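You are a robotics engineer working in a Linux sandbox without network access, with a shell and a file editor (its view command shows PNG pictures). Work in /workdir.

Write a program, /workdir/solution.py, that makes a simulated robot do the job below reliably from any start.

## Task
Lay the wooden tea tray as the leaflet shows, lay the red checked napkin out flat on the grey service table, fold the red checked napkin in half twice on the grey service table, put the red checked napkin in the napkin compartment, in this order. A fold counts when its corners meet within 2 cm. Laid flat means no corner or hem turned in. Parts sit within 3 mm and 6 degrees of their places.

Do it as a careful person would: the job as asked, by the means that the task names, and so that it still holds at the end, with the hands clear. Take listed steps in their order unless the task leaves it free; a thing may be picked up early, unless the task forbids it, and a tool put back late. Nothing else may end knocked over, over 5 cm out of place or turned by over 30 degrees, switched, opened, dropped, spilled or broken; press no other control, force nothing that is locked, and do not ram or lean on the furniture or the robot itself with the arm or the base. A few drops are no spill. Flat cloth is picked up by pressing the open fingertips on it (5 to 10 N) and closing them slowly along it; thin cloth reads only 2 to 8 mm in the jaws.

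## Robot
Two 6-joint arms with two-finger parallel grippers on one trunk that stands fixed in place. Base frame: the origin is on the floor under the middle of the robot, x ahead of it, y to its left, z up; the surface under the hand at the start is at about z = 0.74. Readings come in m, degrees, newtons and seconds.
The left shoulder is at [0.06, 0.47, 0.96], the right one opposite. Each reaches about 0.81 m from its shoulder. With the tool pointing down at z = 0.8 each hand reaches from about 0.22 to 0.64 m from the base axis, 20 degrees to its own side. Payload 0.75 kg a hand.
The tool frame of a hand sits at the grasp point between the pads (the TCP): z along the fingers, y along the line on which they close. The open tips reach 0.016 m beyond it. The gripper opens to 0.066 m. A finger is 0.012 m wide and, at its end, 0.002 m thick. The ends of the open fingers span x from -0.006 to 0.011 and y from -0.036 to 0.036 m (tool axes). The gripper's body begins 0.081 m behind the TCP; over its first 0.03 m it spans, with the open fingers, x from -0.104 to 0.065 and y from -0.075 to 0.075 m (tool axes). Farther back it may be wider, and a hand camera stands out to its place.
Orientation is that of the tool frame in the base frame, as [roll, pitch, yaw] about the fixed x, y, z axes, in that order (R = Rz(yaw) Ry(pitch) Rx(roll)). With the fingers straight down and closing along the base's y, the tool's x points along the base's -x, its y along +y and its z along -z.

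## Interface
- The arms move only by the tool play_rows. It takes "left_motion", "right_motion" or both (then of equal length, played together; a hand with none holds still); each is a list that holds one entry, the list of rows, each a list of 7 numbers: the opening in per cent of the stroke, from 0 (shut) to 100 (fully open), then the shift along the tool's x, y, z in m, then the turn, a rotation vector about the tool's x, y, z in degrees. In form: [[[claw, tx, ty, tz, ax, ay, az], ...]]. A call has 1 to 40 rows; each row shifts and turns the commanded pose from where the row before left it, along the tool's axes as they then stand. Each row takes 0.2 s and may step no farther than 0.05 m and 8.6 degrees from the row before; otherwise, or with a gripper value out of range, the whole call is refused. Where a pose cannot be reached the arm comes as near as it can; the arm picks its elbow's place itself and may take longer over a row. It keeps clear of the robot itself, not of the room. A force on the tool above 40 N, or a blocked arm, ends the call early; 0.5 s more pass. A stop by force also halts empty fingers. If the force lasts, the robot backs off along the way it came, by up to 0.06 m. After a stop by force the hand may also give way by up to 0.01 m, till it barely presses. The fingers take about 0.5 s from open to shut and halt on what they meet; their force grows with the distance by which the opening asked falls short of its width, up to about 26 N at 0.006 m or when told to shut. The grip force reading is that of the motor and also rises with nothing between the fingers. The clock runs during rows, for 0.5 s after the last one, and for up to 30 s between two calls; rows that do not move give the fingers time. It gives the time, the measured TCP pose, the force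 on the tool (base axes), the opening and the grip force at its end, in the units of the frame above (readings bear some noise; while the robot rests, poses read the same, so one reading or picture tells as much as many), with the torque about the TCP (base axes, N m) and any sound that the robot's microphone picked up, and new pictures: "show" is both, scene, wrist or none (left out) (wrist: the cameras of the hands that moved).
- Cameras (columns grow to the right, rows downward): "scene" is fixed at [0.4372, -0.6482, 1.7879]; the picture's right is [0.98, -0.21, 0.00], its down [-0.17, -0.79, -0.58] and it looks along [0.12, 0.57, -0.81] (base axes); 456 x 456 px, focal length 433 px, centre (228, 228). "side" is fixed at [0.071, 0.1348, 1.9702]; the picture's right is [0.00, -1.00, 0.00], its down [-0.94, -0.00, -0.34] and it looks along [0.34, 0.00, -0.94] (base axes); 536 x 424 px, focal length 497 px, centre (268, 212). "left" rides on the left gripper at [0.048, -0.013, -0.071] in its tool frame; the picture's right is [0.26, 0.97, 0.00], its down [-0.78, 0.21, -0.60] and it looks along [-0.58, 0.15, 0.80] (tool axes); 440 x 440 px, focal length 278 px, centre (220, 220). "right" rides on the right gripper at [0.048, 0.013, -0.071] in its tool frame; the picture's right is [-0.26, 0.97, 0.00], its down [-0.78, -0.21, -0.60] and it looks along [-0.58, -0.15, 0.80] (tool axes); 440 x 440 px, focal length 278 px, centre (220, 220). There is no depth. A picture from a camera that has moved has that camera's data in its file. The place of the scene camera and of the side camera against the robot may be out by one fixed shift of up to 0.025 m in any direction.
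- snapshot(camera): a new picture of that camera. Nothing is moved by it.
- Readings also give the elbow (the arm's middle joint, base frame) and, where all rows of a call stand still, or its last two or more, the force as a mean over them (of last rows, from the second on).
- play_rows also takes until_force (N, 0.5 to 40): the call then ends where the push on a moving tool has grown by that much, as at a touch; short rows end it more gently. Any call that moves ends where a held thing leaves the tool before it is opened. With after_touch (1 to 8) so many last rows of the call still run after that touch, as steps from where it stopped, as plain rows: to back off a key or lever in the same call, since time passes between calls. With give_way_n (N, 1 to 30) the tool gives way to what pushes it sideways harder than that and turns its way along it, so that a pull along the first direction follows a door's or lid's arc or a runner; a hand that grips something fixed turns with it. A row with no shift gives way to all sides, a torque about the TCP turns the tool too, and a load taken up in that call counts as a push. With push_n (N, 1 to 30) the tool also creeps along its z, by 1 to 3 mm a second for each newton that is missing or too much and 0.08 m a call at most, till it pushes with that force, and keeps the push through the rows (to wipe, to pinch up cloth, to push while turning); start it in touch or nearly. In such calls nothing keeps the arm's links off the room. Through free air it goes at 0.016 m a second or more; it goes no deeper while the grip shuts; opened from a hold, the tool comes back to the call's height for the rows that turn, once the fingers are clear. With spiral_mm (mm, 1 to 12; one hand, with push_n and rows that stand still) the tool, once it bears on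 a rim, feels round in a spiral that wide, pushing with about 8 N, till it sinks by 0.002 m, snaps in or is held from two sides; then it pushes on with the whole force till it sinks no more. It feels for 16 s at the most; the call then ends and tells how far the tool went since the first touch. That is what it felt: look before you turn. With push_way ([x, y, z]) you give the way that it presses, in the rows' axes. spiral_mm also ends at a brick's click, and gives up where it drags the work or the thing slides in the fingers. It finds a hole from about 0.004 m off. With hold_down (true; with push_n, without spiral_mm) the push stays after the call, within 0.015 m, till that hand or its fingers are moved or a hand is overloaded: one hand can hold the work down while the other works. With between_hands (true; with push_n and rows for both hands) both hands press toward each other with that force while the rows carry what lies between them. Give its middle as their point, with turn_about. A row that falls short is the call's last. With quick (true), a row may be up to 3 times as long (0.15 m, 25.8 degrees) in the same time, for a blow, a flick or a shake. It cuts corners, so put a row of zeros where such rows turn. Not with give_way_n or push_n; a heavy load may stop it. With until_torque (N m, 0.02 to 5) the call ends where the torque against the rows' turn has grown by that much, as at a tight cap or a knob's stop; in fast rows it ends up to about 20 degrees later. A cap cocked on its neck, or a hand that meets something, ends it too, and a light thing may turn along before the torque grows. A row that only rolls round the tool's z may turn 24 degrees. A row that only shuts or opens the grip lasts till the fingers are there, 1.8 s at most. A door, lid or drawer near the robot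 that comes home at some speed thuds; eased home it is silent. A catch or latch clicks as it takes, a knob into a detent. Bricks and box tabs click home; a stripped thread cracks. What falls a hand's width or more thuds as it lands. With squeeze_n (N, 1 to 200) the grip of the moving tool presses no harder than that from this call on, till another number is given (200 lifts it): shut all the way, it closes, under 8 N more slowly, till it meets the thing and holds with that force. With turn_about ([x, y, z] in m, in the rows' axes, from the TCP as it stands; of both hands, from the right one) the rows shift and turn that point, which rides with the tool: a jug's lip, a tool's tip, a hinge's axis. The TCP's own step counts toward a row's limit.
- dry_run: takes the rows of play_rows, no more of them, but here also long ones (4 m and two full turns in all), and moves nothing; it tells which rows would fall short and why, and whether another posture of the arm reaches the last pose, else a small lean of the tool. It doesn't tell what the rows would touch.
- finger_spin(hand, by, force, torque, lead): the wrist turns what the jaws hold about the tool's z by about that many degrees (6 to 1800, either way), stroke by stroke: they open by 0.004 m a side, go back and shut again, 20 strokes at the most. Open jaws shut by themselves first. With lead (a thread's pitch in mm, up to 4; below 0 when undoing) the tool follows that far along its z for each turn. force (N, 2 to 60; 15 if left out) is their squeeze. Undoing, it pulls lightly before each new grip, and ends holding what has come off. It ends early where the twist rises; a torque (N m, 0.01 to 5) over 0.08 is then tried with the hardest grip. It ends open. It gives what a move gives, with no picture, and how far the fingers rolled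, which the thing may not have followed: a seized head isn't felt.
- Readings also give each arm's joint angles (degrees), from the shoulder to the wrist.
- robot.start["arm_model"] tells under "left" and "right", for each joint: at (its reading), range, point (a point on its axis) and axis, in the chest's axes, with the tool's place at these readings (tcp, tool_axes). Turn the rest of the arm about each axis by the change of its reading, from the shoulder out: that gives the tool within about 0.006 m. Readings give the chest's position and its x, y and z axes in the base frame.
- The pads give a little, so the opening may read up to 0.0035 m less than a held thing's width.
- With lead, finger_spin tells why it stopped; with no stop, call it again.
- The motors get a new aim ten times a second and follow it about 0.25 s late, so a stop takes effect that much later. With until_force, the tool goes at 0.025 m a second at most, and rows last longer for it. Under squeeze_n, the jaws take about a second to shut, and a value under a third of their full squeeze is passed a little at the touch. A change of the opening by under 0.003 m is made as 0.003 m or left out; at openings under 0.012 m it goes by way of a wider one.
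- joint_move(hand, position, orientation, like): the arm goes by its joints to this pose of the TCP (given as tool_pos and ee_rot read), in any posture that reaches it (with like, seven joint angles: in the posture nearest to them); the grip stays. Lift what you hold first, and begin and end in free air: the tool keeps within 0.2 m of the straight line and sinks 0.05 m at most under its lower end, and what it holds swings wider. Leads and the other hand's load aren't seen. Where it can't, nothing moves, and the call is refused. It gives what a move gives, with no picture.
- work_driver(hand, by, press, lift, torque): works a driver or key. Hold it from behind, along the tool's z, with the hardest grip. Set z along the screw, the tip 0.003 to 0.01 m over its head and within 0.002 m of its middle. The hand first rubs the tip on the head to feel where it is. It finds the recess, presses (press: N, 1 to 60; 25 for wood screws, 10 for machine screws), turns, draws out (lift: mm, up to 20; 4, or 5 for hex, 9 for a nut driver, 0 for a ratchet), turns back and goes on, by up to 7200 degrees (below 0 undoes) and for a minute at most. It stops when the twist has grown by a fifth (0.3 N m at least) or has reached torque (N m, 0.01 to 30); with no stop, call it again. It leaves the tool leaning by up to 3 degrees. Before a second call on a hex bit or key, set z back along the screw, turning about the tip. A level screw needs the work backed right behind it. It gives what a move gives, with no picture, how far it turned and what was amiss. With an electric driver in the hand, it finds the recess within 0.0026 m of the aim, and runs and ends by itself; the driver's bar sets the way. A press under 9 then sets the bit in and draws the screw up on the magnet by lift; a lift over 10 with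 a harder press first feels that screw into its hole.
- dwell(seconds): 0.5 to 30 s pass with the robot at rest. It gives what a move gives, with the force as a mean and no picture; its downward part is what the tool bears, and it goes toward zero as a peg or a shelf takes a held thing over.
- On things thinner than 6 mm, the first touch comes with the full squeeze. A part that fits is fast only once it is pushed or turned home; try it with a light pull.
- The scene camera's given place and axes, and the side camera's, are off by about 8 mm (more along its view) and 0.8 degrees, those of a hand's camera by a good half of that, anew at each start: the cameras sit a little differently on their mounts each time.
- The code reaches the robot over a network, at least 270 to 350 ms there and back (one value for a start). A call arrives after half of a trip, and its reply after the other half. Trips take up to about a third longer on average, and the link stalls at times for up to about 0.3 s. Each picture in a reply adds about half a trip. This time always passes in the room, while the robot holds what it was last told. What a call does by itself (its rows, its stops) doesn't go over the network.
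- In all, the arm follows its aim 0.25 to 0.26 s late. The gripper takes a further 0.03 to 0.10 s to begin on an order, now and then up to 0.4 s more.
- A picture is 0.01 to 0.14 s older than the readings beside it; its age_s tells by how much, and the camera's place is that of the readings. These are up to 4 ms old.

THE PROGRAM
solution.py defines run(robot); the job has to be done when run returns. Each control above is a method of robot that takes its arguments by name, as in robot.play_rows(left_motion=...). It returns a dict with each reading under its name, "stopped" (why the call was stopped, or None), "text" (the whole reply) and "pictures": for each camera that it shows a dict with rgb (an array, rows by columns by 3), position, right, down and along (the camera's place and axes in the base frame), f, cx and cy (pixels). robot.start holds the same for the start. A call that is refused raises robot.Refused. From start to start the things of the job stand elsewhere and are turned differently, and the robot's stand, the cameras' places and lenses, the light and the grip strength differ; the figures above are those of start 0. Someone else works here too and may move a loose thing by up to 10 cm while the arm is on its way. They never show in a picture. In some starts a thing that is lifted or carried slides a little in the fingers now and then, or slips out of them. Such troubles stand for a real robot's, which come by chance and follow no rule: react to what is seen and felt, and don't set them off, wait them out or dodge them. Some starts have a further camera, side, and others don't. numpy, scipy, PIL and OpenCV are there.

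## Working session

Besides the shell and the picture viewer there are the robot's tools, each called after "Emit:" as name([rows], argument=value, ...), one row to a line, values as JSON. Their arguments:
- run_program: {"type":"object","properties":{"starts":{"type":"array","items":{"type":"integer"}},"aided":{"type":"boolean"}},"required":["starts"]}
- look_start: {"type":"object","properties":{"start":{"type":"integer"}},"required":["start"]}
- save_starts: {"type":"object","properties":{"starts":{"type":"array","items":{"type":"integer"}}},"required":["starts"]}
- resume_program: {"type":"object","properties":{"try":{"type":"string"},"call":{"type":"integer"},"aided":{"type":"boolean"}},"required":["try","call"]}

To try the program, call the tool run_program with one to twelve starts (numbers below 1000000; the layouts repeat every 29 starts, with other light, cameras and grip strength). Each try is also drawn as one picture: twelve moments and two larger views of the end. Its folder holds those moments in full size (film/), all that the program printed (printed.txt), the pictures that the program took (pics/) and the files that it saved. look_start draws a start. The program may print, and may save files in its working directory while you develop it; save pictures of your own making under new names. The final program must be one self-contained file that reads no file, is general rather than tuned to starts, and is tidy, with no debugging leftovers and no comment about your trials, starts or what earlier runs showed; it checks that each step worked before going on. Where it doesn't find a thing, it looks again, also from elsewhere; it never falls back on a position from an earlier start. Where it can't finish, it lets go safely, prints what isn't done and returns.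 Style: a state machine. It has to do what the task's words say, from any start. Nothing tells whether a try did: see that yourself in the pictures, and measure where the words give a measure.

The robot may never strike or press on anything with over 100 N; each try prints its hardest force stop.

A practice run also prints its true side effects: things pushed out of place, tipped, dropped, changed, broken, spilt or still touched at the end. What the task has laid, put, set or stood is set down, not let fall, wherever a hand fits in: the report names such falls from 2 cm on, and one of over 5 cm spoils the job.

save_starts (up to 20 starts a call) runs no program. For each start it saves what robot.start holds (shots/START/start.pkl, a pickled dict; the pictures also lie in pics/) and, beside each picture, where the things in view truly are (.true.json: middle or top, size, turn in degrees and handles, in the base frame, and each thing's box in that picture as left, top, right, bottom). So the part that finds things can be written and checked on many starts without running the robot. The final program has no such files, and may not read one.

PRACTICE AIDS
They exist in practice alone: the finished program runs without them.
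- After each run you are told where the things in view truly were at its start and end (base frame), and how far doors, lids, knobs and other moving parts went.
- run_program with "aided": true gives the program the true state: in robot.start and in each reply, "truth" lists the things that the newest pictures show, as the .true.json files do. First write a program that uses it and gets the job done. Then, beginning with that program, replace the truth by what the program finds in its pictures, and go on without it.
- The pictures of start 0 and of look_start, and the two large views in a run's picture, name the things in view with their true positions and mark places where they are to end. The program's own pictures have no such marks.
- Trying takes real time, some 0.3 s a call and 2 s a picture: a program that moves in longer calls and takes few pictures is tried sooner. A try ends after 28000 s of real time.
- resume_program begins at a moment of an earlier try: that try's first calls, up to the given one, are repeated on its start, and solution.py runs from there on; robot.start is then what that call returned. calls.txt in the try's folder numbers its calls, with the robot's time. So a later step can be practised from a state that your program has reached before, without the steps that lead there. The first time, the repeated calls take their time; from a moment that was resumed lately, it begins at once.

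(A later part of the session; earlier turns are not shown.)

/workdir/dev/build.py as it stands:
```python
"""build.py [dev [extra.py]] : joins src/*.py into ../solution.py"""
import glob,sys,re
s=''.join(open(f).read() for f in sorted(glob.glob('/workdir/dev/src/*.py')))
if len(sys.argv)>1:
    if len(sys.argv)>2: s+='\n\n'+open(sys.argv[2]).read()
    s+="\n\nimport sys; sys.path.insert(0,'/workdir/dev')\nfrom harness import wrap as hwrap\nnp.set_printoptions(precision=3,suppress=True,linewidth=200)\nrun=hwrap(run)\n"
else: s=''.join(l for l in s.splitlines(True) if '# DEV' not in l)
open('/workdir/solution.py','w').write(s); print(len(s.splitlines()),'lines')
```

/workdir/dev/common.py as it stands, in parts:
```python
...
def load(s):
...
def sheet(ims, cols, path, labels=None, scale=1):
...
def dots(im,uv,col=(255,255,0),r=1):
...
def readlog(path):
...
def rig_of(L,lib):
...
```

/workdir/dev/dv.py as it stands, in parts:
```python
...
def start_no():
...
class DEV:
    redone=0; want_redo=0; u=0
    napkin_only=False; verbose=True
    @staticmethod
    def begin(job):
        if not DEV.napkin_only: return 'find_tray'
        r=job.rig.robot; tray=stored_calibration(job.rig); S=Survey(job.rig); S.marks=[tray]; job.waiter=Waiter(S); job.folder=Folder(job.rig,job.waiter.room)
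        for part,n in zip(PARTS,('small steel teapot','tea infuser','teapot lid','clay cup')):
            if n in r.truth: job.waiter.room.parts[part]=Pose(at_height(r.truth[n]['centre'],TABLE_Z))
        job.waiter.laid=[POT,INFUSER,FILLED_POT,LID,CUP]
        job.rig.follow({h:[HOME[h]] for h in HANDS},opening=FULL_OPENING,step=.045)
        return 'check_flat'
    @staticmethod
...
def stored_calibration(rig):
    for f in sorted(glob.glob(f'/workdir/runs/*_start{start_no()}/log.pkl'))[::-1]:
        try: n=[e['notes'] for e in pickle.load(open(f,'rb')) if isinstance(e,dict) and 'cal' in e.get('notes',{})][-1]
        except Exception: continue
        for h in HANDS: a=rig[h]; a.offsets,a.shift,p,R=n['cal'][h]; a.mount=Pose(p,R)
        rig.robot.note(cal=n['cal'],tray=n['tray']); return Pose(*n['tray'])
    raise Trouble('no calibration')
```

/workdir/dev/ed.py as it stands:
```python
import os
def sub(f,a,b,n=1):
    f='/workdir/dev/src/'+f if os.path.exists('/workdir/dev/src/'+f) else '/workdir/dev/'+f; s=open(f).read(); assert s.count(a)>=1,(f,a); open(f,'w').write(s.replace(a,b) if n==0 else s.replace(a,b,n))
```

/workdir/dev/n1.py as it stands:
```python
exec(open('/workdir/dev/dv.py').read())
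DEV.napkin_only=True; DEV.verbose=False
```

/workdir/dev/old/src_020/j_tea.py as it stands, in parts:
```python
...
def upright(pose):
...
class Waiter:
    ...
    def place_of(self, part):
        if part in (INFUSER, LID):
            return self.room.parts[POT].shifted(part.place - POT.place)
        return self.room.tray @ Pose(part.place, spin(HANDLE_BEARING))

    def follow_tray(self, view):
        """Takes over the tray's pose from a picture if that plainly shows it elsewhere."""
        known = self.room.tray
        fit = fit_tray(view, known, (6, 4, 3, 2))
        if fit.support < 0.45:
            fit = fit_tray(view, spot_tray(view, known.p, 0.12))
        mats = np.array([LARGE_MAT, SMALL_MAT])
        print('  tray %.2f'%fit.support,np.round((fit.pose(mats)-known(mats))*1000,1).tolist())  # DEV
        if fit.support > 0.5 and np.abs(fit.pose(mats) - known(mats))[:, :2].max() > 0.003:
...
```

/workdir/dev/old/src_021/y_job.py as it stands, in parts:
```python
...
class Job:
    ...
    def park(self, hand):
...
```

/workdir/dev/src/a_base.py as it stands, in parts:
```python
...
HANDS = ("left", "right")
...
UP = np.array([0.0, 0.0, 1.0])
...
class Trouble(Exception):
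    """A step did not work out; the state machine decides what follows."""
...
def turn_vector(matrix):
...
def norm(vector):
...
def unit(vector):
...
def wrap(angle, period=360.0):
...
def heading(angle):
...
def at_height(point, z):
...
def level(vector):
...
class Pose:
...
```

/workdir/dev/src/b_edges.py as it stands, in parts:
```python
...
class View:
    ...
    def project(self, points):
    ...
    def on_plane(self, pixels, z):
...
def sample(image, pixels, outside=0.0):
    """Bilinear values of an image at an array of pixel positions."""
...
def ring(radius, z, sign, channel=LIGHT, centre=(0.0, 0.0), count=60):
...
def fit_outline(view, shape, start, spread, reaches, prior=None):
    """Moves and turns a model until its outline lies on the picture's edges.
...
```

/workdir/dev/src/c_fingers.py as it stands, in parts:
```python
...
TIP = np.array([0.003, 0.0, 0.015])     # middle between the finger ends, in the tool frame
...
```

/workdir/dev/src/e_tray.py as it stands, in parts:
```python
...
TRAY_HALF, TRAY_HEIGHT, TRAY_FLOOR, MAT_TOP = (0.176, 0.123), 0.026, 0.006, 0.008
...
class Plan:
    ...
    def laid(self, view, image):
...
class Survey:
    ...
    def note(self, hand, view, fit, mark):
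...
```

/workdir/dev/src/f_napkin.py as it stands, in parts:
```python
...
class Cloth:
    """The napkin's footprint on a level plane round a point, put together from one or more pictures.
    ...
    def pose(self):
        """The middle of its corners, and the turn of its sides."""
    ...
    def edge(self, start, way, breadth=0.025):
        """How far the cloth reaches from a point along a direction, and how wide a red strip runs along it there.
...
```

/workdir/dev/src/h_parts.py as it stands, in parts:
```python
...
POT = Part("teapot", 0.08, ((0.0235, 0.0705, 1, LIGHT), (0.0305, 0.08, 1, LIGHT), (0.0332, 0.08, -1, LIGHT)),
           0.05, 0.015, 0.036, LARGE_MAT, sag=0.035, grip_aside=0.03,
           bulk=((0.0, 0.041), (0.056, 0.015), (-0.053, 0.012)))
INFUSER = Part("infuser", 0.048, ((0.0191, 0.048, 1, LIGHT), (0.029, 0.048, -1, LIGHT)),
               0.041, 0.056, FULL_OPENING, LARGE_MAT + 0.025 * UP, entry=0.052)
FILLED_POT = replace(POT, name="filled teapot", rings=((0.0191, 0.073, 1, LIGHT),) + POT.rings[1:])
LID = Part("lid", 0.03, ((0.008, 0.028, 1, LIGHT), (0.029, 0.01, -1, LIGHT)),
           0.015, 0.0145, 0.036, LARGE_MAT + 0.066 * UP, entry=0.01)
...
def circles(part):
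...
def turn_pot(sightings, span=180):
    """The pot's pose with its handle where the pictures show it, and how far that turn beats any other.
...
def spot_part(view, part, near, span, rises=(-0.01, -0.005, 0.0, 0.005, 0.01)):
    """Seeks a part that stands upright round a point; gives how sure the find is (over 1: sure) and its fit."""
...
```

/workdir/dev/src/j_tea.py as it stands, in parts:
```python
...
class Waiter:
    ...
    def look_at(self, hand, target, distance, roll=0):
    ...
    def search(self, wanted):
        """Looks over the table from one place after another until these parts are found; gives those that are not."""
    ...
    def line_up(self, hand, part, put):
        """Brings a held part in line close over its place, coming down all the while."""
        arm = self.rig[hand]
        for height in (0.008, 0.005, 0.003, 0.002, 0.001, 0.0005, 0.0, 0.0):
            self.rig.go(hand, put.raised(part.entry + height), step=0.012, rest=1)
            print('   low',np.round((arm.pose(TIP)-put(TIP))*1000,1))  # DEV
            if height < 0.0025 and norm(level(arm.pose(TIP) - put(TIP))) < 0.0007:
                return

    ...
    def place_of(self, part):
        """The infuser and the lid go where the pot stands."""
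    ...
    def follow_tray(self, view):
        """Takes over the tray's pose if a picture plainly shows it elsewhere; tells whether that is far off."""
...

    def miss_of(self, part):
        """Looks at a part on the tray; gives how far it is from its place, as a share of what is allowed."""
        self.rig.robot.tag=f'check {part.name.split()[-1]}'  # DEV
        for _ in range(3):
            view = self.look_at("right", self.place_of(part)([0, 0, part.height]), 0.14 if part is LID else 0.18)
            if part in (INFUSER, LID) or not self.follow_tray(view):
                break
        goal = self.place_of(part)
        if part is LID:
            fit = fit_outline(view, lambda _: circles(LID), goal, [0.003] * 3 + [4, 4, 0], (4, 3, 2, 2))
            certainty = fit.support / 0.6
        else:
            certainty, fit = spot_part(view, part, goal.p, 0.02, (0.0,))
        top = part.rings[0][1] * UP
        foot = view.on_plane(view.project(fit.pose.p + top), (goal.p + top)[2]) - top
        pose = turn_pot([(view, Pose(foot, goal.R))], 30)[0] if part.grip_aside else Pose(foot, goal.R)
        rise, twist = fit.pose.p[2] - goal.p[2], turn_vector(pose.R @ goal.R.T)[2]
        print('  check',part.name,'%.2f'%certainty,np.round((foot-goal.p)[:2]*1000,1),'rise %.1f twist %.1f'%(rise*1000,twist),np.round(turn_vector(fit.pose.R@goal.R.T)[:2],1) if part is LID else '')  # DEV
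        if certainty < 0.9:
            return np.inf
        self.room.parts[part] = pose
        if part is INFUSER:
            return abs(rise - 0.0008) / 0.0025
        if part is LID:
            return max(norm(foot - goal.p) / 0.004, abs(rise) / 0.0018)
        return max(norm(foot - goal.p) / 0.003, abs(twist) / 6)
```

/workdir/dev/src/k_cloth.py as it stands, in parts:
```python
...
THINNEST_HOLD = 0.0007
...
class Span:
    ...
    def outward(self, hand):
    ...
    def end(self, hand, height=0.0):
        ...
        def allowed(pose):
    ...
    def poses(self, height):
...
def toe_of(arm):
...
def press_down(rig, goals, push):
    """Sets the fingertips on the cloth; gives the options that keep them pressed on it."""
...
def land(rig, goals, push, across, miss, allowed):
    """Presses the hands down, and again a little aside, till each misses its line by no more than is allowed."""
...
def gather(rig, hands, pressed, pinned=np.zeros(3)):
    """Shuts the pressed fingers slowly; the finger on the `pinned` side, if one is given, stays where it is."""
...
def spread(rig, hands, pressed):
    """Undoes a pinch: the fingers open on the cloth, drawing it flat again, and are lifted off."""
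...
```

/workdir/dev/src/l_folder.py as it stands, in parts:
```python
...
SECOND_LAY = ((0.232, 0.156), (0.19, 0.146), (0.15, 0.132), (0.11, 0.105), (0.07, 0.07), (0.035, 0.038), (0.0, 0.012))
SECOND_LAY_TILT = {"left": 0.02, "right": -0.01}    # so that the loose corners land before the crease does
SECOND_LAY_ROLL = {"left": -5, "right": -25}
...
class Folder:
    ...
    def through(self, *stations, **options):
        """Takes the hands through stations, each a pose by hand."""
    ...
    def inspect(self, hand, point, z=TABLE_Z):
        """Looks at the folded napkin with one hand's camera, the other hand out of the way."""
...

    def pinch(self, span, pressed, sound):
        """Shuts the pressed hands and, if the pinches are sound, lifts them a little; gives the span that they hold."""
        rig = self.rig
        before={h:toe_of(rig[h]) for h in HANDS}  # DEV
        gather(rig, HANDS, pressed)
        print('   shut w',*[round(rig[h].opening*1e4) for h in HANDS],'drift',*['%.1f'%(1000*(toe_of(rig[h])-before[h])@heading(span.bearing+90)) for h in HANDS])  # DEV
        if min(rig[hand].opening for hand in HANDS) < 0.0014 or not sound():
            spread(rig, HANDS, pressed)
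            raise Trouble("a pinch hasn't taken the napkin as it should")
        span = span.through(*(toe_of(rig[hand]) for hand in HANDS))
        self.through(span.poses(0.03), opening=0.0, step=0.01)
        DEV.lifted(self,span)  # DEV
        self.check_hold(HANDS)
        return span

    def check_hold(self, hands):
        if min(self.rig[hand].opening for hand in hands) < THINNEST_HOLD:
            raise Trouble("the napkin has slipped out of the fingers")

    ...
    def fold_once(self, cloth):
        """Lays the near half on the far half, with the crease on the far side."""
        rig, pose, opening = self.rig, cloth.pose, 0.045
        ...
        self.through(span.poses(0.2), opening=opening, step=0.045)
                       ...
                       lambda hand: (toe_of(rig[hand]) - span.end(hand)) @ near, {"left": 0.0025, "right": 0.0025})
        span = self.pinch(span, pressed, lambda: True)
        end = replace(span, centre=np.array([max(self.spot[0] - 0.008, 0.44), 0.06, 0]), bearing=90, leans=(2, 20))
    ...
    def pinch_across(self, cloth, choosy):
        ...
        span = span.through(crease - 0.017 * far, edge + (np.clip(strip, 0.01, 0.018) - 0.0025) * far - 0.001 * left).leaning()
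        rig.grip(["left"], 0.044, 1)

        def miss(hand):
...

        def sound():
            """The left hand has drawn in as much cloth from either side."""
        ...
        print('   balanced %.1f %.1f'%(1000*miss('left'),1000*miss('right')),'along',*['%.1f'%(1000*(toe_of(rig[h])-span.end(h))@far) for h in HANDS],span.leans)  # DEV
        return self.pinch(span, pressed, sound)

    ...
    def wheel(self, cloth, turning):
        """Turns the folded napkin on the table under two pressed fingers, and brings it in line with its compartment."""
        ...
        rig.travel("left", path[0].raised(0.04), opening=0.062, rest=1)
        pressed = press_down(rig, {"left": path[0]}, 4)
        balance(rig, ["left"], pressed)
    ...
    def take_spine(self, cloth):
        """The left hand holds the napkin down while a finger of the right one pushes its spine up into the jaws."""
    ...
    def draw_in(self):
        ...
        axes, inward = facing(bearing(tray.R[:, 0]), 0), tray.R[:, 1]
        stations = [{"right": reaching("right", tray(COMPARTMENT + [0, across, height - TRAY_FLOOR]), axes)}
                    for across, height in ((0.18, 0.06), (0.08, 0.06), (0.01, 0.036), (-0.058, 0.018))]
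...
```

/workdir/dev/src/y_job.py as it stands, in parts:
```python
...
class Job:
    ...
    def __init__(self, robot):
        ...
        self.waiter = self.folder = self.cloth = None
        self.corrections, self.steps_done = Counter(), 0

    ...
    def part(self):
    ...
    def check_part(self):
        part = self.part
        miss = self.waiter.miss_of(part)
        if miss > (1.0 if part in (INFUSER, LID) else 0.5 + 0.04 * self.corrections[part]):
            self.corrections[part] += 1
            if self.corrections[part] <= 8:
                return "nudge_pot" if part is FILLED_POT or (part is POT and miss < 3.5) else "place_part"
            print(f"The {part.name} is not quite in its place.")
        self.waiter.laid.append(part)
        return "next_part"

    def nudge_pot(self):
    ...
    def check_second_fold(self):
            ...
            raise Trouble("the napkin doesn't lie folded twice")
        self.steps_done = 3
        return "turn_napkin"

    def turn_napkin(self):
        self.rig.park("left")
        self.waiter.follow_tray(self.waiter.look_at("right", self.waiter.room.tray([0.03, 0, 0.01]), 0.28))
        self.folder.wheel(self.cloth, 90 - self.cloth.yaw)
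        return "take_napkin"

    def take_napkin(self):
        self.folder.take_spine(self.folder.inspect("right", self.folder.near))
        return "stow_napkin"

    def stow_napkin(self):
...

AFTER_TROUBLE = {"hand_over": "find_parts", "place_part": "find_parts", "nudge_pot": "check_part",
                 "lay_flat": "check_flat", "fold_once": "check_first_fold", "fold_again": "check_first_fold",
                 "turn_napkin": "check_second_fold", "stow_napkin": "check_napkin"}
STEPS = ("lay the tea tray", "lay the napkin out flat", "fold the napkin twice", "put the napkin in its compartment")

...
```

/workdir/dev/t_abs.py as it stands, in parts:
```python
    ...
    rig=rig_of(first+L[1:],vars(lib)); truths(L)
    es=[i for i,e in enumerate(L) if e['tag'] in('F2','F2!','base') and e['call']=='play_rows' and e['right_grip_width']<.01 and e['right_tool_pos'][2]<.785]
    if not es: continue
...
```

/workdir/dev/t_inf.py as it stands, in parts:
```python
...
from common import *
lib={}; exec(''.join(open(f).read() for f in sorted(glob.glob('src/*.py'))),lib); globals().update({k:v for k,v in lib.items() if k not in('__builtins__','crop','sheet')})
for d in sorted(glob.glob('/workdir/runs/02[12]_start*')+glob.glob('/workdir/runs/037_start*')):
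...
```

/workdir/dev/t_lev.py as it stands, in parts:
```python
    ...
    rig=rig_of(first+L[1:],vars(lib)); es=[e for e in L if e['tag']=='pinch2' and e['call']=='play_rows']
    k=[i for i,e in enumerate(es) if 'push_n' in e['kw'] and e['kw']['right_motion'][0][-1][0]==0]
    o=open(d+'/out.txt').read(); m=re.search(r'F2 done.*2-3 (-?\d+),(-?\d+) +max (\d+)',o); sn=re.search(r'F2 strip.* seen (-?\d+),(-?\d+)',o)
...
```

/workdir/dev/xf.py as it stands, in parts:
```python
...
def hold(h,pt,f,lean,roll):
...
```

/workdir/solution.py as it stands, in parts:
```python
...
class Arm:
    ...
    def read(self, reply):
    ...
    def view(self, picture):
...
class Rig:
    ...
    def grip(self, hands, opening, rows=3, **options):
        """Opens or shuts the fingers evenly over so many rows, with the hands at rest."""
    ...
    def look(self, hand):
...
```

View /workdir/view/a.png

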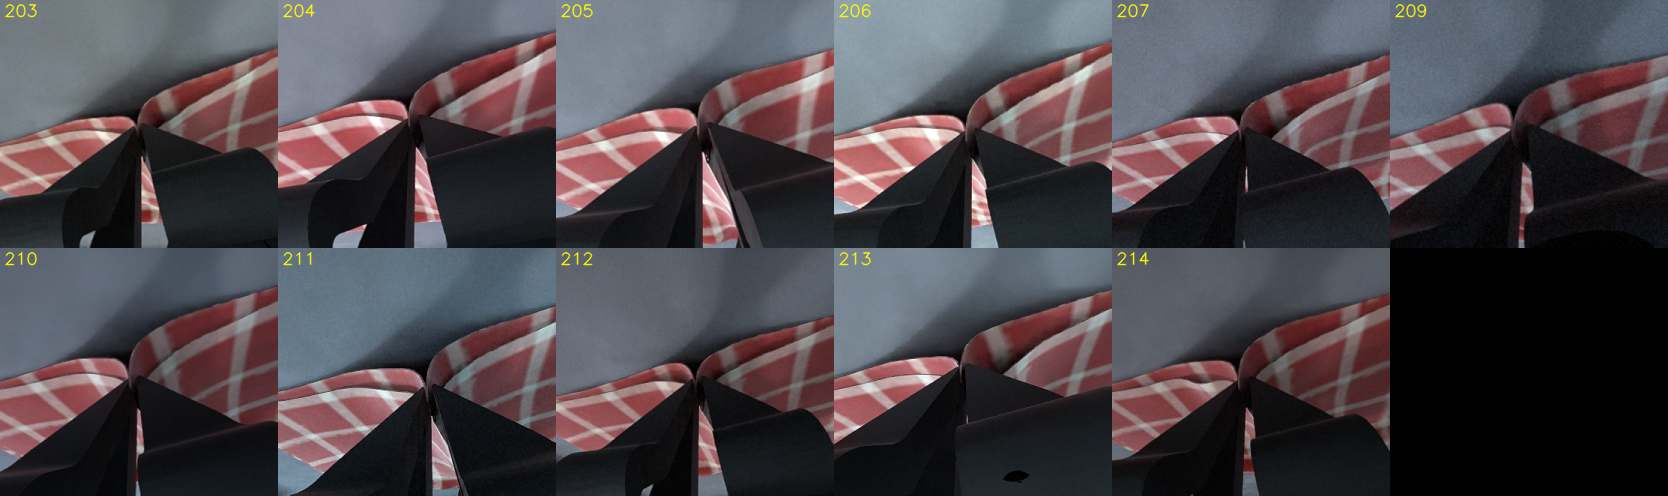

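```bash
cd /workdir/dev; cat > t_near.py <<'E'
import sys,glob,re
for d in sorted(sum([glob.glob(f'/workdir/runs/{r}_start*') for r in sys.argv[1:]],[])):
    o=open(d+'/out.txt').read()
    m=re.search(r'end right reach \S+ strip (\S+) offset \S+ \d\n(?:   land.*\n)+   balanced (\S+) (\S+) along (\S+) (\S+) \((.*)\)\n   shut w (\d+) (\d+) drift (\S+) (\S+)\n.*stripes (\S+)\n(fold_again)?',o)
    f=re.search(r'open \S+ (.*) MAX (\d+)',o); h=re.search(r'held w (\d+) (\d+)\n',o)
    if m and f and not m.group(12): g=m.groups(); print(d[-12:].replace('_start',' ')[-7:],'strip',g[0],'along',g[4],'lean',g[5].replace(' ',''),'w',g[6],g[7],'>',*h.groups(),'dr',g[9],'|',f.group(1),f.group(2))
E
python3 t_near.py 035 036 037;  grep -A14 'held w5' ../runs/037_start214/out.txt | tail -18 | cut -c1-120
```

```text
035 192 strip 10.5 along 0.8 lean 10,18 w 18 86 > 18 26 dr -1.6 | 7,-11 | 4,5 | 4,-22 22
/035 25 strip 12.0 along 0.5 lean 8,18 w 36 27 > 18 24 dr 0.4 | 0,4 | 6,4 | -4,-3 8
/035 37 strip 13.0 along -0.5 lean 4,20 w 45 38 > 16 35 dr -1.2 | -8,4 | 4,4 | -7,-4 9
036 130 strip 12.0 along 0.9 lean 10,18 w 102 114 > 18 39 dr -0.6 | -7,8 | -2,0 | 5,-2 16
036 134 strip 12.0 along 1.9 lean 4,22 w 21 30 > 21 30 dr 0.1 | -5,6 | -1,2 | 4,-4 13
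/036 15 strip 13.5 along 1.1 lean 8,18 w 22 38 > 19 38 dr -0.7 | 0,4 | 8,3 | -1,-4 9
036 179 strip 12.0 along 3.3 lean 4,20 w 23 49 > 23 42 dr 0.1 | -7,8 | 4,2 | -1,-3 14
036 180 strip 13.0 along 1.2 lean 8,20 w 26 26 > 19 22 dr -1.9 | -4,1 | 4,2 | -1,-6 9
036 192 strip 9.5 along 0.5 lean 10,18 w 26 34 > 21 21 dr 0.2 | -5,6 | -2,16 | -2,-6 16
/036 38 strip 13.0 along -0.3 lean 8,20 w 23 47 > 20 42 dr -0.6 | 0,5 | 8,0 | -1,-3 11
/036 44 strip 14.5 along 0.2 lean 8,20 w 29 24 > 19 24 dr -0.8 | -10,10 | 10,2 | -13,-1 14
037 203 strip 13.0 along 0.9 lean 4,20 w 14 22 > 14 22 dr 0.3 | -2,10 | 3,0 | 5,-2 16
037 204 strip 12.5 along -0.7 lean 10,18 w 18 46 > 18 38 dr -1.5 | -5,8 | 5,1 | -2,-2 12
037 205 strip 15.0 along 0.3 lean 10,18 w 30 44 > 19 44 dr -0.3 | 3,7 | 6,4 | -3,-1 10
037 206 strip 13.5 along 3.0 lean 2,20 w 20 40 > 20 35 dr -0.2 | -6,6 | 5,3 | -2,-3 11
037 207 strip 13.5 along 1.0 lean 4,20 w 25 25 > 22 15 dr -1.6 | 30,2 | 14,-3 | 0,-2 30
037 209 strip 13.5 along 2.6 lean 10,18 w 20 48 > 20 41 dr -0.9 | -9,10 | 11,5 | -8,-3 15
037 210 strip 14.5 along 2.0 lean 4,20 w 22 24 > 19 22 dr -1.3 | 4,4 | 10,2 | 5,-4 15
037 211 strip 13.0 along 1.3 lean 10,18 w 33 26 > 18 24 dr -0.4 | -2,3 | 8,3 | -2,-6 10
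037 212 strip 13.5 along -0.7 lean 4,20 w 18 43 > 18 37 dr -0.3 | 9,8 | 4,3 | -8,-5 21
037 213 strip 12.0 along -0.9 lean 10,18 w 27 18 > 15 18 dr 4.4 | -4,10 | 15,-3 | -11,-2 17
037 214 strip 16.0 along 0.5 lean 8,20 w 22 44 > 20 40 dr -0.4 | 2,5 | 9,6 | 0,-3 11
STATE place_part t 333 n 157
   near cup 1.73 [-0.6  0.   0.9] cost 0.1
--
   held w56.2 0.98 0.82 [-0.4 -0.3  0.5] [-0.1  0.1 -0. ]
   low [-0.4 -0.9 11.3]
   low [1.1 1.2 8.7]
   low [-0.2  0.1  5.9]
   low [0.3 0.2 5.5]
   set [0.3 0.2 5.5] [-3.7 -2.5  0.2]
STATE check_part t 355 n 171
  tray 0.60 [[0.0, -0.2, -0.1], [-0.0, -0.2, -0.3]]
  check cup 1.66 [ 0.4 -0.1] rise -0.7 twist 0.0 
STATE next_part t 356 n 172
STATE recalibrate t 356 n 172
STATE check_flat t 356 n 172
  saw6 c 418,73 yaw -21 size 336,331 sides 328,324,323,324 area 0.992 hid 0.00 | T c 421,75 top 2 open 1.0 sides 324,324
STATE lay_flat t 365 n 175
   drag left -111,135 0 by -106,-61
```

```bash
cd /workdir/dev; cat > t_hem.py <<'E'
import sys,re
from common import *
lib={}; exec(''.join(open(f).read() for f in sorted(glob.glob('src/*.py'))),lib); globals().update({k:v for k,v in lib.items() if k not in('__builtins__','crop','sheet')})
for d in sorted(sum([glob.glob(f'/workdir/runs/{r}_start*') for r in sys.argv[1:]],[])):
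    L=readlog(d); rig=rig_of(L,lib); a=rig['right']
    n=[e['notes']['cal2'] for e in L if 'cal2' in e.get('notes',{})]
    if n: a.offsets,a.shift=n[-1]['right'][:2]
    G=[e for e in L if e['tag'] in('fold_again','shut2')]
    if not G: continue
    e=[e for e in G if 'right' in e['pictures']][0]; a.read(e); v=a.view(e['pictures']['right'])
    k=next(i for i,x in enumerate(G) if x['call']=='play_rows' and 'right_motion' in x['kw'] and x['kw']['right_motion'][0][-1][0]==0)
    a.read(G[k-1]); t=at_height(toe_of(a),.74); left=unit(level(a.pose.R[:,1])); far=np.cross(left,UP)
    c=Cloth([v],t,.1); r=[c.edge(t+y*left,-far,.007) for y in(-.025,.012,.025)]
    w=[int(x['right_grip_width']*1e4) for x in G[k:k+8]][-1]
    print(d[-12:].replace('_start',' ')[-7:],'edge',[round(-1000*x[0]) for x in r],'hem',[round(1000*(x[1]-x[0]),1) for x in r],'w',w,re.findall(r'MAX (\d+)',open(d+'/out.txt').read())[:1])
E
python3 t_hem.py 034 035 036 037
```

```text
034 130 edge [-6, -8, -8] hem [np.float64(3.5), np.float64(4.0), np.float64(5.0)] w 219 ['12']
034 134 edge [-12, -13, -12] hem [np.float64(2.0), np.float64(2.0), np.float64(-8.5)] w 222 ['36']
034 140 edge [-10, -13, -13] hem [np.float64(0.5), np.float64(1.0), np.float64(1.0)] w 222 ['10']
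034 142 edge [-8, -7, -6] hem [np.float64(-5.0), np.float64(-4.0), np.float64(-2.5)] w 217 ['189']
034 144 edge [-14, -15, -12] hem [np.float64(-1.0), np.float64(1.5), np.float64(3.0)] w 218 ['11']Traceback (most recent call last):
  File "/workdir/dev/t_hem.py", line 13, in <module>
    c=Cloth([v],t,.1); r=[c.edge(t+y*left,-far,.007) for y in(-.025,.012,.025)]
                          ~~~~~~^^^^^^^^^^^^^^^^^^^^
  File "<string>", line 719, in edge
Trouble: an edge of the napkin is hidden
```

```bash
cd /workdir/dev; python3 - <<'E'
s=open('t_hem.py').read()
s=s.replace("c=Cloth([v],t,.1); r=[c.edge(t+y*left,-far,.007) for y in(-.025,.012,.025)]","""c=Cloth([v],t,.1); r=[]
    for y in(-.025,.012,.025):
        try: r.append(c.edge(t+y*left,-far,.007))
        except Trouble: r.append((0,.099))""").replace("round(1000*(x[1]-x[0]),1)","float(round(1000*(x[1]-x[0]),1))").replace("for x in G[k:k+8]][-1]","for x in G[k:k+1]][-1]")
open('t_hem.py','w').write(s)
E
python3 t_hem.py 034 035 036 037
```

```text
034 130 edge [-6, -8, -8] hem [3.5, 4.0, 5.0] w 45 ['12']
034 134 edge [-12, -13, -12] hem [2.0, 2.0, -8.5] w 36 ['36']
034 140 edge [-10, -13, -13] hem [0.5, 1.0, 1.0] w 49 ['10']
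034 142 edge [-8, -7, -6] hem [-5.0, -4.0, -2.5] w 46 ['189']
034 144 edge [-14, -15, -12] hem [-1.0, 1.5, 3.0] w 51 ['11']
/034 15 edge [-16, -17, 0] hem [-0.0, 1.5, 99.0] w 42 ['29']
034 150 edge [-7, -11, -10] hem [-0.0, 1.0, 2.0] w 42 ['12']
/034 17 edge [-15, -17, -16] hem [-1.0, -0.5, -12.5] w 20 ['18']
034 180 edge [-13, -16, -15] hem [2.5, 2.5, 2.5] w 22 ['176']
/034 21 edge [-11, -14, -12] hem [2.0, 2.0, 3.0] w 35 ['14']
s/034 8 edge [-11, -12, -11] hem [3.0, 4.0, 4.5] w 30 ['13']
s/034 9 edge [-7, -9, -10] hem [3.5, 3.5, 4.0] w 180 ['16']
035 169 edge [-12, -14, -14] hem [2.0, 2.5, 2.5] w 49 ['22']
035 171 edge [-11, -14, -12] hem [1.0, 2.5, 3.5] w 31 ['18']
035 179 edge [-13, -16, -15] hem [0.5, 1.5, 1.5] w 23 ['36']
035 180 edge [-9, -11, -10] hem [3.5, 4.0, 4.0] w 45 ['11']
035 188 edge [-14, -16, -16] hem [-0.5, 0.5, 0.5] w 41 ['45']
035 192 edge [-10, -10, -9] hem [-0.0, 2.0, -5.5] w 86 ['22']
035 202 edge [-17, -18, -18] hem [-0.5, 1.0, 2.0] w 23 ['9']
/035 25 edge [-9, -11, -10] hem [3.5, 3.5, -6.5] w 27 ['8']
/035 37 edge [-10, -11, -11] hem [3.5, 4.0, 4.0] w 38 ['9']
/035 38 edge [-12, -13, -11] hem [2.0, 3.5, 4.0] w 50 ['205']
/035 44 edge [-12, -15, -14] hem [1.0, 1.5, 3.0] w 45 ['22']
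/035 46 edge [-10, -11, -10] hem [3.0, 5.0, 6.0] w 16 ['5']
036 130 edge [-9, -10, -10] hem [3.5, 4.0, 4.5] w 114 ['16']
036 134 edge [-11, -13, -12] hem [1.0, 1.5, 2.5] w 30 ['13']
/036 15 edge [-10, -12, -12] hem [1.5, 2.5, 2.5] w 38 ['9']
036 179 edge [-12, -14, -13] hem [-0.5, -0.0, 1.0] w 49 ['14']
036 180 edge [-10, -12, -12] hem [2.5, 2.5, 2.5] w 26 ['9']
036 188 edge [-11, -14, -12] hem [1.5, 2.0, 2.5] w 41 ['15']
036 192 edge [-7, -8, -7] hem [1.5, 3.0, -4.0] w 34 ['16']
/036 38 edge [-9, -10, -9] hem [4.5, 5.5, 5.7] w 47 ['11']
/036 44 edge [-11, -13, -12] hem [3.0, 5.0, 5.0] w 23 ['14']
037 203 edge [-9, -12, -11] hem [2.5, 3.0, 3.5] w 22 ['16']
037 204 edge [-8, -11, -9] hem [4.0, 4.5, 5.5] w 46 ['12']
037 205 edge [-10, -12, -12] hem [4.0, 4.5, 5.5] w 44 ['10']
037 206 edge [-13, -15, -13] hem [-0.0, -0.0, -10.0] w 40 ['11']
037 207 edge [-12, -12, -12] hem [1.5, 3.0, 4.0] w 25 ['30']
037 209 edge [-14, -14, -14] hem [-0.0, 1.0, 1.0] w 47 ['15']
037 210 edge [-12, -14, -13] hem [2.0, 3.0, -10.0] w 23 ['15']
037 211 edge [-9, -12, -11] hem [3.0, 3.5, 4.5] w 26 ['10']
037 212 edge [-10, -11, -10] hem [3.5, 4.5, 6.0] w 43 ['21']
037 213 edge [-6, -9, -8] hem [5.0, 5.5, 6.0] w 120 ['17']
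037 214 edge [-13, -15, -14] hem [2.0, 2.0, -11.0] w 44 ['11']
```

```bash
cd /workdir/dev; grep -B22 'STATE place_part t 333' ../runs/037_start214/out.txt | cut -c1-120; grep -A18 'near cup' ../runs/037_start207/out.txt | tail -19 | cut -c1-120
```

```text
   near cup 1.61 [ 0.  -0.1  2.3] cost 0.0
   take [-0.4 -0.5  0.2] None
   held w55.6 0.69 0.78 [0.3 0.5 1.1] [0. 0. 0.]
   held w55.6 0.82 0.78 [0.6 0.  1. ] [ 0.  -0.7 -0. ]
   set [1.  0.2 0.8] [ 0.7 -1.1  0.2]
STATE place_part t 292 n 135
   near cup 1.62 [-0.2 -0.3  1.3] cost 0.1
   take [-0.4 -0.3 -0.6] None
   held w54.0 0.31 0.80 [-0.2 -1.4 -8.8] [0. 0. 0.]
   held w54.0 0.08 0.87 [ 3.6  3.1 -7.6] [0. 0. 0.]
   low [ 1.   0.8 21.1]
   low [ 4.7  3.4 20.9]
   low [ 6.   3.8 16.3]
   low [ 6.3  4.  15.9]
   low [ 5.8  4.3 14.6]
   low [ 5.9  4.2 14.4]
   low [ 5.9  4.4 14.1]
   low [ 5.2  3.6 13.8]
   set [ 5.2  3.6 13.8] [ 2.1  1.4 26.3]
STATE check_part t 331 n 156
  tray 0.63 [[0.6, -0.2, -0.2], [0.6, -0.2, -0.4]]
  check cup 1.64 [5.9 3.9] rise -0.7 twist 0.0 
STATE place_part t 333 n 157
   near cup 1.68 [-0.5  0.1  1.9] cost 0.4
   take [-1.2 -0.4 -0.9] None
   held w56.4 0.88 0.82 [0.9 0.7 0.8] [-0.2 -0.   0. ]
   low [ 0.7  1.2 11.5]
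   low [0.7 0.2 9.5]
   low [-0.9 -1.   3.5]
   low [-0.3  1.5  5.7]
   low [ 0.9 -0.7  5.5]
   low [-1.3 -0.9  1.7]
   low [0.8 0.7 2.6]
   low [-0.2 -0.   3.2]
   set [-0.2 -0.   3.2] [ 6.   2.1 -2.2]
STATE check_part t 469 n 217
  tray 0.60 [[0.4, -0.3, 1.0], [0.7, -0.3, 0.2]]
  check cup 1.63 [ 0.5 -0.1] rise -0.5 twist 0.0 
STATE next_part t 471 n 218
STATE recalibrate t 471 n 218
STATE check_flat t 471 n 218
  saw8 c 374,12 yaw 2 size 334,331 sides 325,323,326,324 area 0.995 hid 0.00 | T c 374,16 top 2 open 1.0 sides 323,323,3
```

```bash
cd /workdir/dev; python3 - <<'E'
from ed import sub
# --- tea
sub('j_tea.py','''        """Brings a held part in line close over its place, coming down all the while."""''','''        """Brings a held part in line close over its place, coming down all the while, unless it touches down early."""''')
sub('j_tea.py','''            if height < 0.0025 and norm(level(arm.pose(TIP) - put(TIP))) < 0.0007:''','''            if arm.force[2] > 13 or (height < 0.0025 and norm(level(arm.pose(TIP) - put(TIP))) < 0.0007):''')
s=open('src/j_tea.py').read()
a=s.index('    def miss_of(self, part):')
s=s[:a]+'''    def is_seated(self, part):
        """Looks, from more sides if in doubt, whether the infuser or the lid sits level in the pot's mouth."""
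        self.rig.robot.tag=f'check {part.name.split()[-1]}'  # DEV
        goal = self.place_of(part)
        for roll in (0, 70, -70):
            view = self.look_at("right", goal([0, 0, part.height]), 0.14 if part is LID else 0.18, roll)
            if part is LID:
                fit = fit_outline(view, lambda _: circles(LID), goal, [0.003] * 3 + [4, 4, 0], (4, 3, 2, 2))
                sure, offset = fit.support > 0.54, (fit.pose.p - goal.p) * [1, 1, 2]
            else:
                certainty, pot = spot_part(view, FILLED_POT, self.room.parts[POT].p, 0.02, (0.0,))
                fit = fit_outline(view, lambda _: ring(*FILLED_POT.rings[0]), pot.pose, [0.003, 0.003, 0.006, 0, 0, 0], (3, 2, 2))
                sure, offset = certainty > 1 and fit.support > 0.9, fit.pose.p - pot.pose.p - 0.001 * UP
            print('  check',part.name,sure,'%.2f'%fit.support,np.round(offset*1000,1))  # DEV
            if sure and norm(offset) < 0.0045:
                return True
        return False

    def miss_of(self, part):
        """Looks at a part on the tray; gives how far it is from its place, as a share of what is allowed."""
        self.rig.robot.tag=f'check {part.name.split()[-1]}'  # DEV
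        for roll in (0, 0, 70, -70):
            view = self.look_at("right", self.place_of(part)([0, 0, part.height]), 0.18, roll)
            if self.follow_tray(view):
                continue
            goal, top = self.place_of(part), part.rings[0][1] * UP
            certainty, fit = spot_part(view, part, goal.p, 0.02, (0.0,))
            foot = view.on_plane(view.project(fit.pose.p + top), (goal.p + top)[2]) - top
            pose = turn_pot([(view, Pose(foot, goal.R))], 30)[0] if part.grip_aside else Pose(foot, goal.R)
            twist = turn_vector(pose.R @ goal.R.T)[2]
            print('  check',part.name,'%.2f'%certainty,np.round((foot-goal.p)[:2]*1000,1),'rise %.1f twist %.1f'%((fit.pose.p[2]-goal.p[2])*1000,twist))  # DEV
            if certainty > 0.9:
                self.room.parts[part] = pose
                return max(norm(foot - goal.p) / 0.003, abs(twist) / 6)
        return np.inf
'''
open('src/j_tea.py','w').write(s)
sub('y_job.py','''        miss = self.waiter.miss_of(part)
        if miss > (1.0 if part in (INFUSER, LID) else 0.5 + 0.04 * self.corrections[part]):
            self.corrections[part] += 1
            if self.corrections[part] <= 8:
                return "nudge_pot" if part is FILLED_POT or (part is POT and miss < 3.5) else "place_part"
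            print(f"The {part.name} is not quite in its place.")
        self.waiter.laid.append(part)
        return "next_part"
''','''        if part in (INFUSER, LID):
            miss = 0.0 if self.waiter.is_seated(part) else np.inf
        else:
            miss = self.waiter.miss_of(part)
        if miss < min(0.45 + 0.05 * self.corrections[part], 1.0):
            self.waiter.laid.append(part)
            return "next_part"
        self.corrections[part] += 1
        if self.corrections[part] > 12 or (part is FILLED_POT and miss == np.inf):
            raise Trouble(f"the {part.name} won't come into its place")
        return "nudge_pot" if part is FILLED_POT or (part is POT and miss < 3.5) else "next_part"
''')
sub('y_job.py','AFTER_TROUBLE = {"hand_over": "find_parts",','AFTER_TROUBLE = {"find_parts": "check_part", "hand_over": "find_parts",')
sub('y_job.py','''"place_part": "find_parts", "nudge_pot": "check_part",
                 "lay_flat": "check_flat", "fold_once": "check_first_fold", "fold_again": "check_first_fold",
                 "turn_napkin": "check_second_fold", "stow_napkin": "check_napkin"}''','''"place_part": "find_parts",
                 "nudge_pot": "check_part", "lay_flat": "check_flat", "fold_once": "check_first_fold",
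                 "fold_again": "check_first_fold", "turn_napkin": "check_turn", "take_napkin": "check_turn",
                 "stow_napkin": "check_napkin"}''')
# --- napkin
sub('y_job.py','''        self.steps_done = 3
        return "turn_napkin"

    def turn_napkin(self):
        self.rig.park("left")
        self.waiter.follow_tray(self.waiter.look_at("right", self.waiter.room.tray([0.03, 0, 0.01]), 0.28))
        self.folder.wheel(self.cloth, 90 - self.cloth.yaw)
        return "take_napkin"

    def take_napkin(self):
        self.folder.take_spine(self.folder.inspect("right", self.folder.near))
        return "stow_napkin"
''','''        self.steps_done, self.turn_due = 3, 90 - self.cloth.yaw
        self.rig.park("left")
        self.waiter.follow_tray(self.waiter.look_at("right", self.waiter.room.tray([0.03, 0, 0.01]), 0.28))
        return "turn_napkin"

    def turn_napkin(self):
        self.corrections["turn"] += 1
        self.folder.wheel(self.cloth, self.turn_due)
        return "check_turn"

    def check_turn(self):
        """The spine is to face the tray. The outline repeats every quarter turn, and the napkin may have lagged."""
        self.cloth = self.folder.inspect("right", self.folder.near)
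        likely = self.turn_due / 3
        self.turn_due = likely + wrap(-self.cloth.yaw - likely, 90)
        return "turn_napkin" if abs(self.turn_due) > 12 and self.corrections["turn"] < 4 else "take_napkin"

    def take_napkin(self):
        self.folder.take_spine(self.cloth)
        return "stow_napkin"
''')
sub('y_job.py','''            return "take_napkin"
        if beyond.max()''','''            return "check_turn"
        if beyond.max()''')
sub('y_job.py','self.corrections, self.steps_done = Counter(), 0','self.corrections, self.steps_done, self.turn_due = Counter(), 0, 0.0')
sub('l_folder.py','{"left": 0.02, "right": -0.01}','{"left": 0.015, "right": -0.01}')
sub('l_folder.py','pressed = press_down(rig, {"left": path[0]}, 4)','pressed = press_down(rig, {"left": path[0]}, 7)')
sub('l_folder.py','COMPARTMENT + [0, across, height - TRAY_FLOOR]','COMPARTMENT + [0.008, across, height - TRAY_FLOOR]')
s=open('src/l_folder.py').read()
a=s.index('    def pinch(self, span, pressed, sound):'); b=s.index('    def check_hold')
s=s[:a]+'''    def pinch(self, span, pressed, even=lambda: True):
        """Shuts the pressed hands and, if the pinches are sound, lifts them a little; gives the span that they hold."""
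        rig = self.rig
        before={h:toe_of(rig[h]) for h in HANDS}  # DEV
        gather(rig, HANDS, pressed)
        print('   shut w',*[round(rig[h].opening*1e4) for h in HANDS],'drift',*['%.1f'%(1000*(toe_of(rig[h])-before[h])@heading(span.bearing+90)) for h in HANDS])  # DEV
        if min(rig[hand].opening for hand in HANDS) < 0.0011 or not even():
            spread(rig, HANDS, pressed)
            raise Trouble("a pinch hasn't taken the napkin as it should")
        span = span.through(*(toe_of(rig[hand]) for hand in HANDS))
        self.through(span.poses(0.03), opening=0.0, step=0.01, rest=1)
        if min(rig[hand].opening for hand in HANDS) < THINNEST_HOLD or self.layer_left(span):
            spread(rig, HANDS, press_down(rig, {hand: span.upright(hand) for hand in HANDS}, 4))
            raise Trouble("a layer of the napkin hasn't come up")
        return span

    def layer_left(self, span):
        """Whether red cloth still lies on the table under the lifted right hand."""
        view = self.rig.look("right")
        pixels = view.project(span.end("right", 0.001) + np.linspace(-0.002, 0.004, 7)[:, None] * span.outward("right"))
        red, green = (sample(view.rgb[..., k].astype(float), pixels) + 8 for k in (0, 1))
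        print('   under',np.round(red/green,2))  # DEV
        return np.median(red / green) > 1.5

'''+s[b:]
s=s.replace('self.pinch(span, pressed, lambda: True)','self.pinch(span, pressed)').replace('def sound():','def even():').replace('self.pinch(span, pressed, sound)','self.pinch(span, pressed, even)')
open('src/l_folder.py','w').write(s)
E
cat > t_under.py <<'E'
import sys,re
from common import *
lib={}; exec(''.join(open(f).read() for f in sorted(glob.glob('src/*.py'))),lib); globals().update({k:v for k,v in lib.items() if k not in('__builtins__','crop','sheet')})
ims=[]
for d in sorted(glob.glob(f'/workdir/runs/037_start*')):
    L=readlog(d); rig=rig_of(L,lib); a=rig['right']
    for e in [e for e in L if e['tag']=='lift2']:
        a.offsets,a.shift=[e['notes']['cal2'] for e in L if 'cal2' in e.get('notes',{})][-1]['right'][:2]
        a.read(e); v=a.view(e['pictures']['right']); t=at_height(toe_of(a),.741); out=-np.cross(unit(level(a.pose.R[:,1])),UP)
        P=t+np.linspace(-.02,.016,10)[:,None]*out; px=v.project(P); r,g=(sample(v.rgb[...,k].astype(float),px)+8 for k in(0,1)); print(d[-3:],np.round(r/g,2),int(g[6]))
        im=np.clip(v.rgb*1.6,0,255).astype(np.uint8); dots(im,px); ims.append(im[60:260,120:320])
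sheet(ims,6,'/workdir/view/a.png',scale=1.3)
E
python3 t_under.py
```

```text
203 [1.46 1.45 1.27 1.   0.96 0.99 0.98 0.94 0.93 0.94] 50
204 [1.59 1.64 1.65 1.4  1.09 1.04 1.01 1.01 0.99 0.97] 42
205 [1.29 1.36 1.38 1.25 1.21 1.01 0.99 0.97 0.94 0.91] 44
206 [1.51 1.47 1.41 1.18 0.96 0.95 0.93 0.95 0.93 0.93] 45
207 [1.69 1.68 1.59 1.26 0.99 0.96 0.95 0.93 0.95 0.97] 45
209 [1.19 1.5  1.7  1.55 1.25 1.04 0.91 0.94 0.91 0.91] 31
210 [1.55 1.56 1.53 1.44 1.24 0.97 0.97 0.93 0.95 0.92] 32
211 [1.25 1.22 1.14 1.07 0.96 0.91 0.89 0.86 0.87 0.87] 41
212 [1.34 1.65 1.32 1.05 1.01 1.   0.95 0.96 0.97 0.96] 40
213 [1.64 1.6  1.44 1.13 0.96 0.94 0.93 0.92 0.92 0.91] 50
214 [1.75 1.83 1.8  1.77 1.42 1.03 1.01 1.01 0.99 0.96] 28
```

View /workdir/view/a.png

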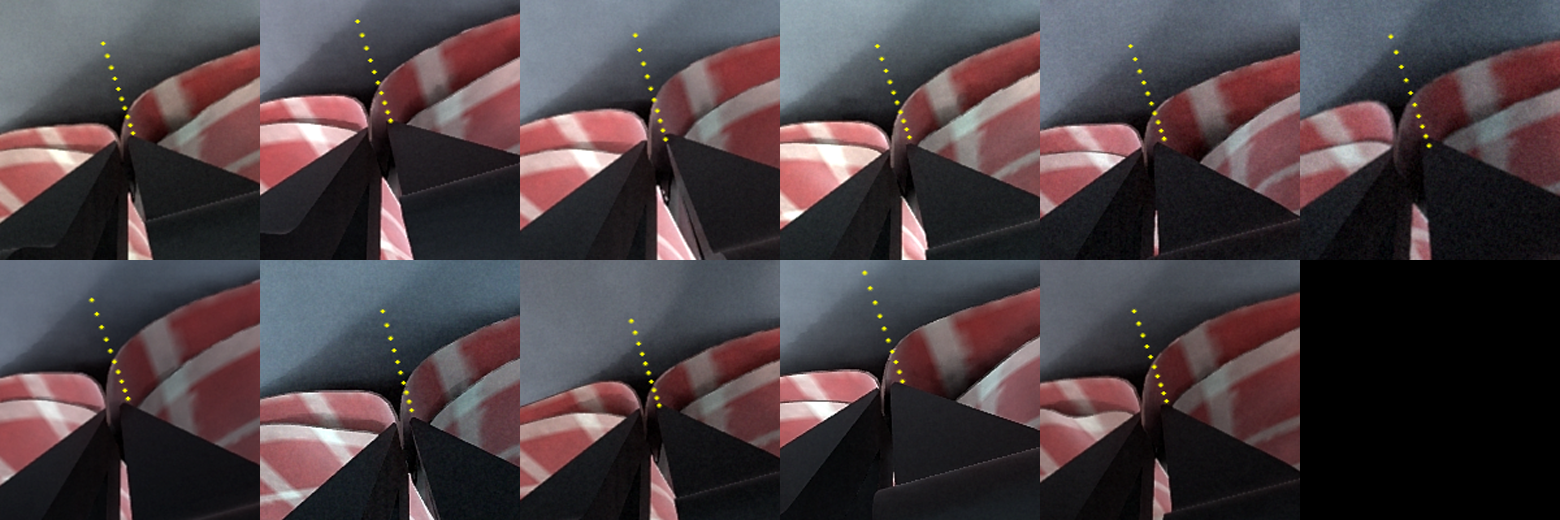

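```bash
cd /workdir/dev; python3 - <<'E'
from ed import sub
s=open('src/l_folder.py').read()
a=s.index('        self.through(span.poses(0.03), opening=0.0, step=0.01, rest=1)'); b=s.index('    def check_hold')
s=s[:a]+'''        self.through(span.poses(0.03), opening=0.0, step=0.01, rest=1)
        self.check_hold(HANDS)
        return span

    def layer_left(self, span):
        """Whether red cloth still lies on the table just outside the lifted right hand."""
        view, outward = self.rig.look("right"), span.outward("right")
        patch = [span.end("right", 0.001) + out * outward + aside * np.cross(outward, UP)
                 for out, aside in product(np.linspace(0.004, 0.008, 3), np.linspace(-0.014, 0.004, 10))]
        red, green = (sample(view.rgb[..., k].astype(float), view.project(np.array(patch))) + 8 for k in (0, 1))
        print('   under',np.round(np.percentile(red/green,70),2))  # DEV
        return np.percentile(red / green, 70) > 1.3

'''+s[b:]
s=s.replace('''        return self.pinch(span, pressed, even)
''','''        span = self.pinch(span, pressed, even)
        if self.layer_left(span):
            spread(rig, HANDS, press_down(rig, {hand: span.upright(hand) for hand in HANDS}, 4))
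            raise Trouble("the lower layer of the napkin hasn't come up")
        return span
''')
s=s.replace('''        rig.grip(["left"], 0.044, 1)
''','''        span=DEV.provoke(span,far,choosy)  # DEV
        rig.grip(["left"], 0.044, 1)
''')
open('src/l_folder.py','w').write(s)
s=open('dv.py').read()
s=s.replace('''    @staticmethod
    def redo(span):''','''    deeper=()
    @staticmethod
    def provoke(span,far,first):
        return span.through(span.end('left'),span.end('right')+.009*far) if first and start_no() in DEV.deeper else span
    @staticmethod
    def redo(span):''')
s=s.replace('''        rig.robot.note(cal=n['cal'],tray=n['tray']); return Pose(*n['tray'])''','''        if n2: n={'cal':n2[-1]['cal2'],'tray':n2[-1]['tray2']}
        for h in HANDS: a=rig[h]; a.offsets,a.shift,p,R=n['cal'][h]; a.mount=Pose(p,R)
        rig.robot.note(cal=n['cal'],tray=n['tray'],cal2=n['cal'],tray2=n['tray']); return Pose(*n['tray'])''').replace('''        except Exception: continue
''','''        except Exception: continue
        n2=[e['notes'] for e in pickle.load(open(f,'rb')) if isinstance(e,dict) and 'cal2' in e.get('notes',{})]
''')
open('dv.py','w').write(s)
open('n1.py','w').write("exec(open('/workdir/dev/dv.py').read())\nDEV.napkin_only=True; DEV.verbose=False; DEV.deeper=(204,206,211)\n")
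E
python3 -c "
import numpy as np; print(np.cross([-1,0,0],[0,0,1]))"; python3 build.py dev n1.py; python3 mock3.py 8 2>&1 | tail -2; tail -12 /tmp/mock/out8.txt | cut -c1-100
```

```text
[0 1 0]
2016 lines
Not done: fold the napkin twice; put the napkin in its compartment | real 4
start 8 calls 190 time 307.59999999999997 cpu 4
   under 2.47
fold_again: the lower layer of the napkin hasn't come up
  saw2 c 365,60 yaw 0 size 168,322 sides 168,322,168,322 area 0.522 hid 0.00 | T c 433,80 top 5 open
   end left reach 12.0 strip 15.0 offset 3.5 1
   end right reach 6.0 strip 15.0 offset 3.5 1
   land 1.0 -2.8
   balanced 1.0 -5.2 along -7.1 -4.2 (8, 18)
   shut w 20 20 drift 0.0 0.0
   stripes 20,-34
   under 2.47
fold_again: the lower layer of the napkin hasn't come up
Not done: fold the napkin twice; put the napkin in its compartment
```

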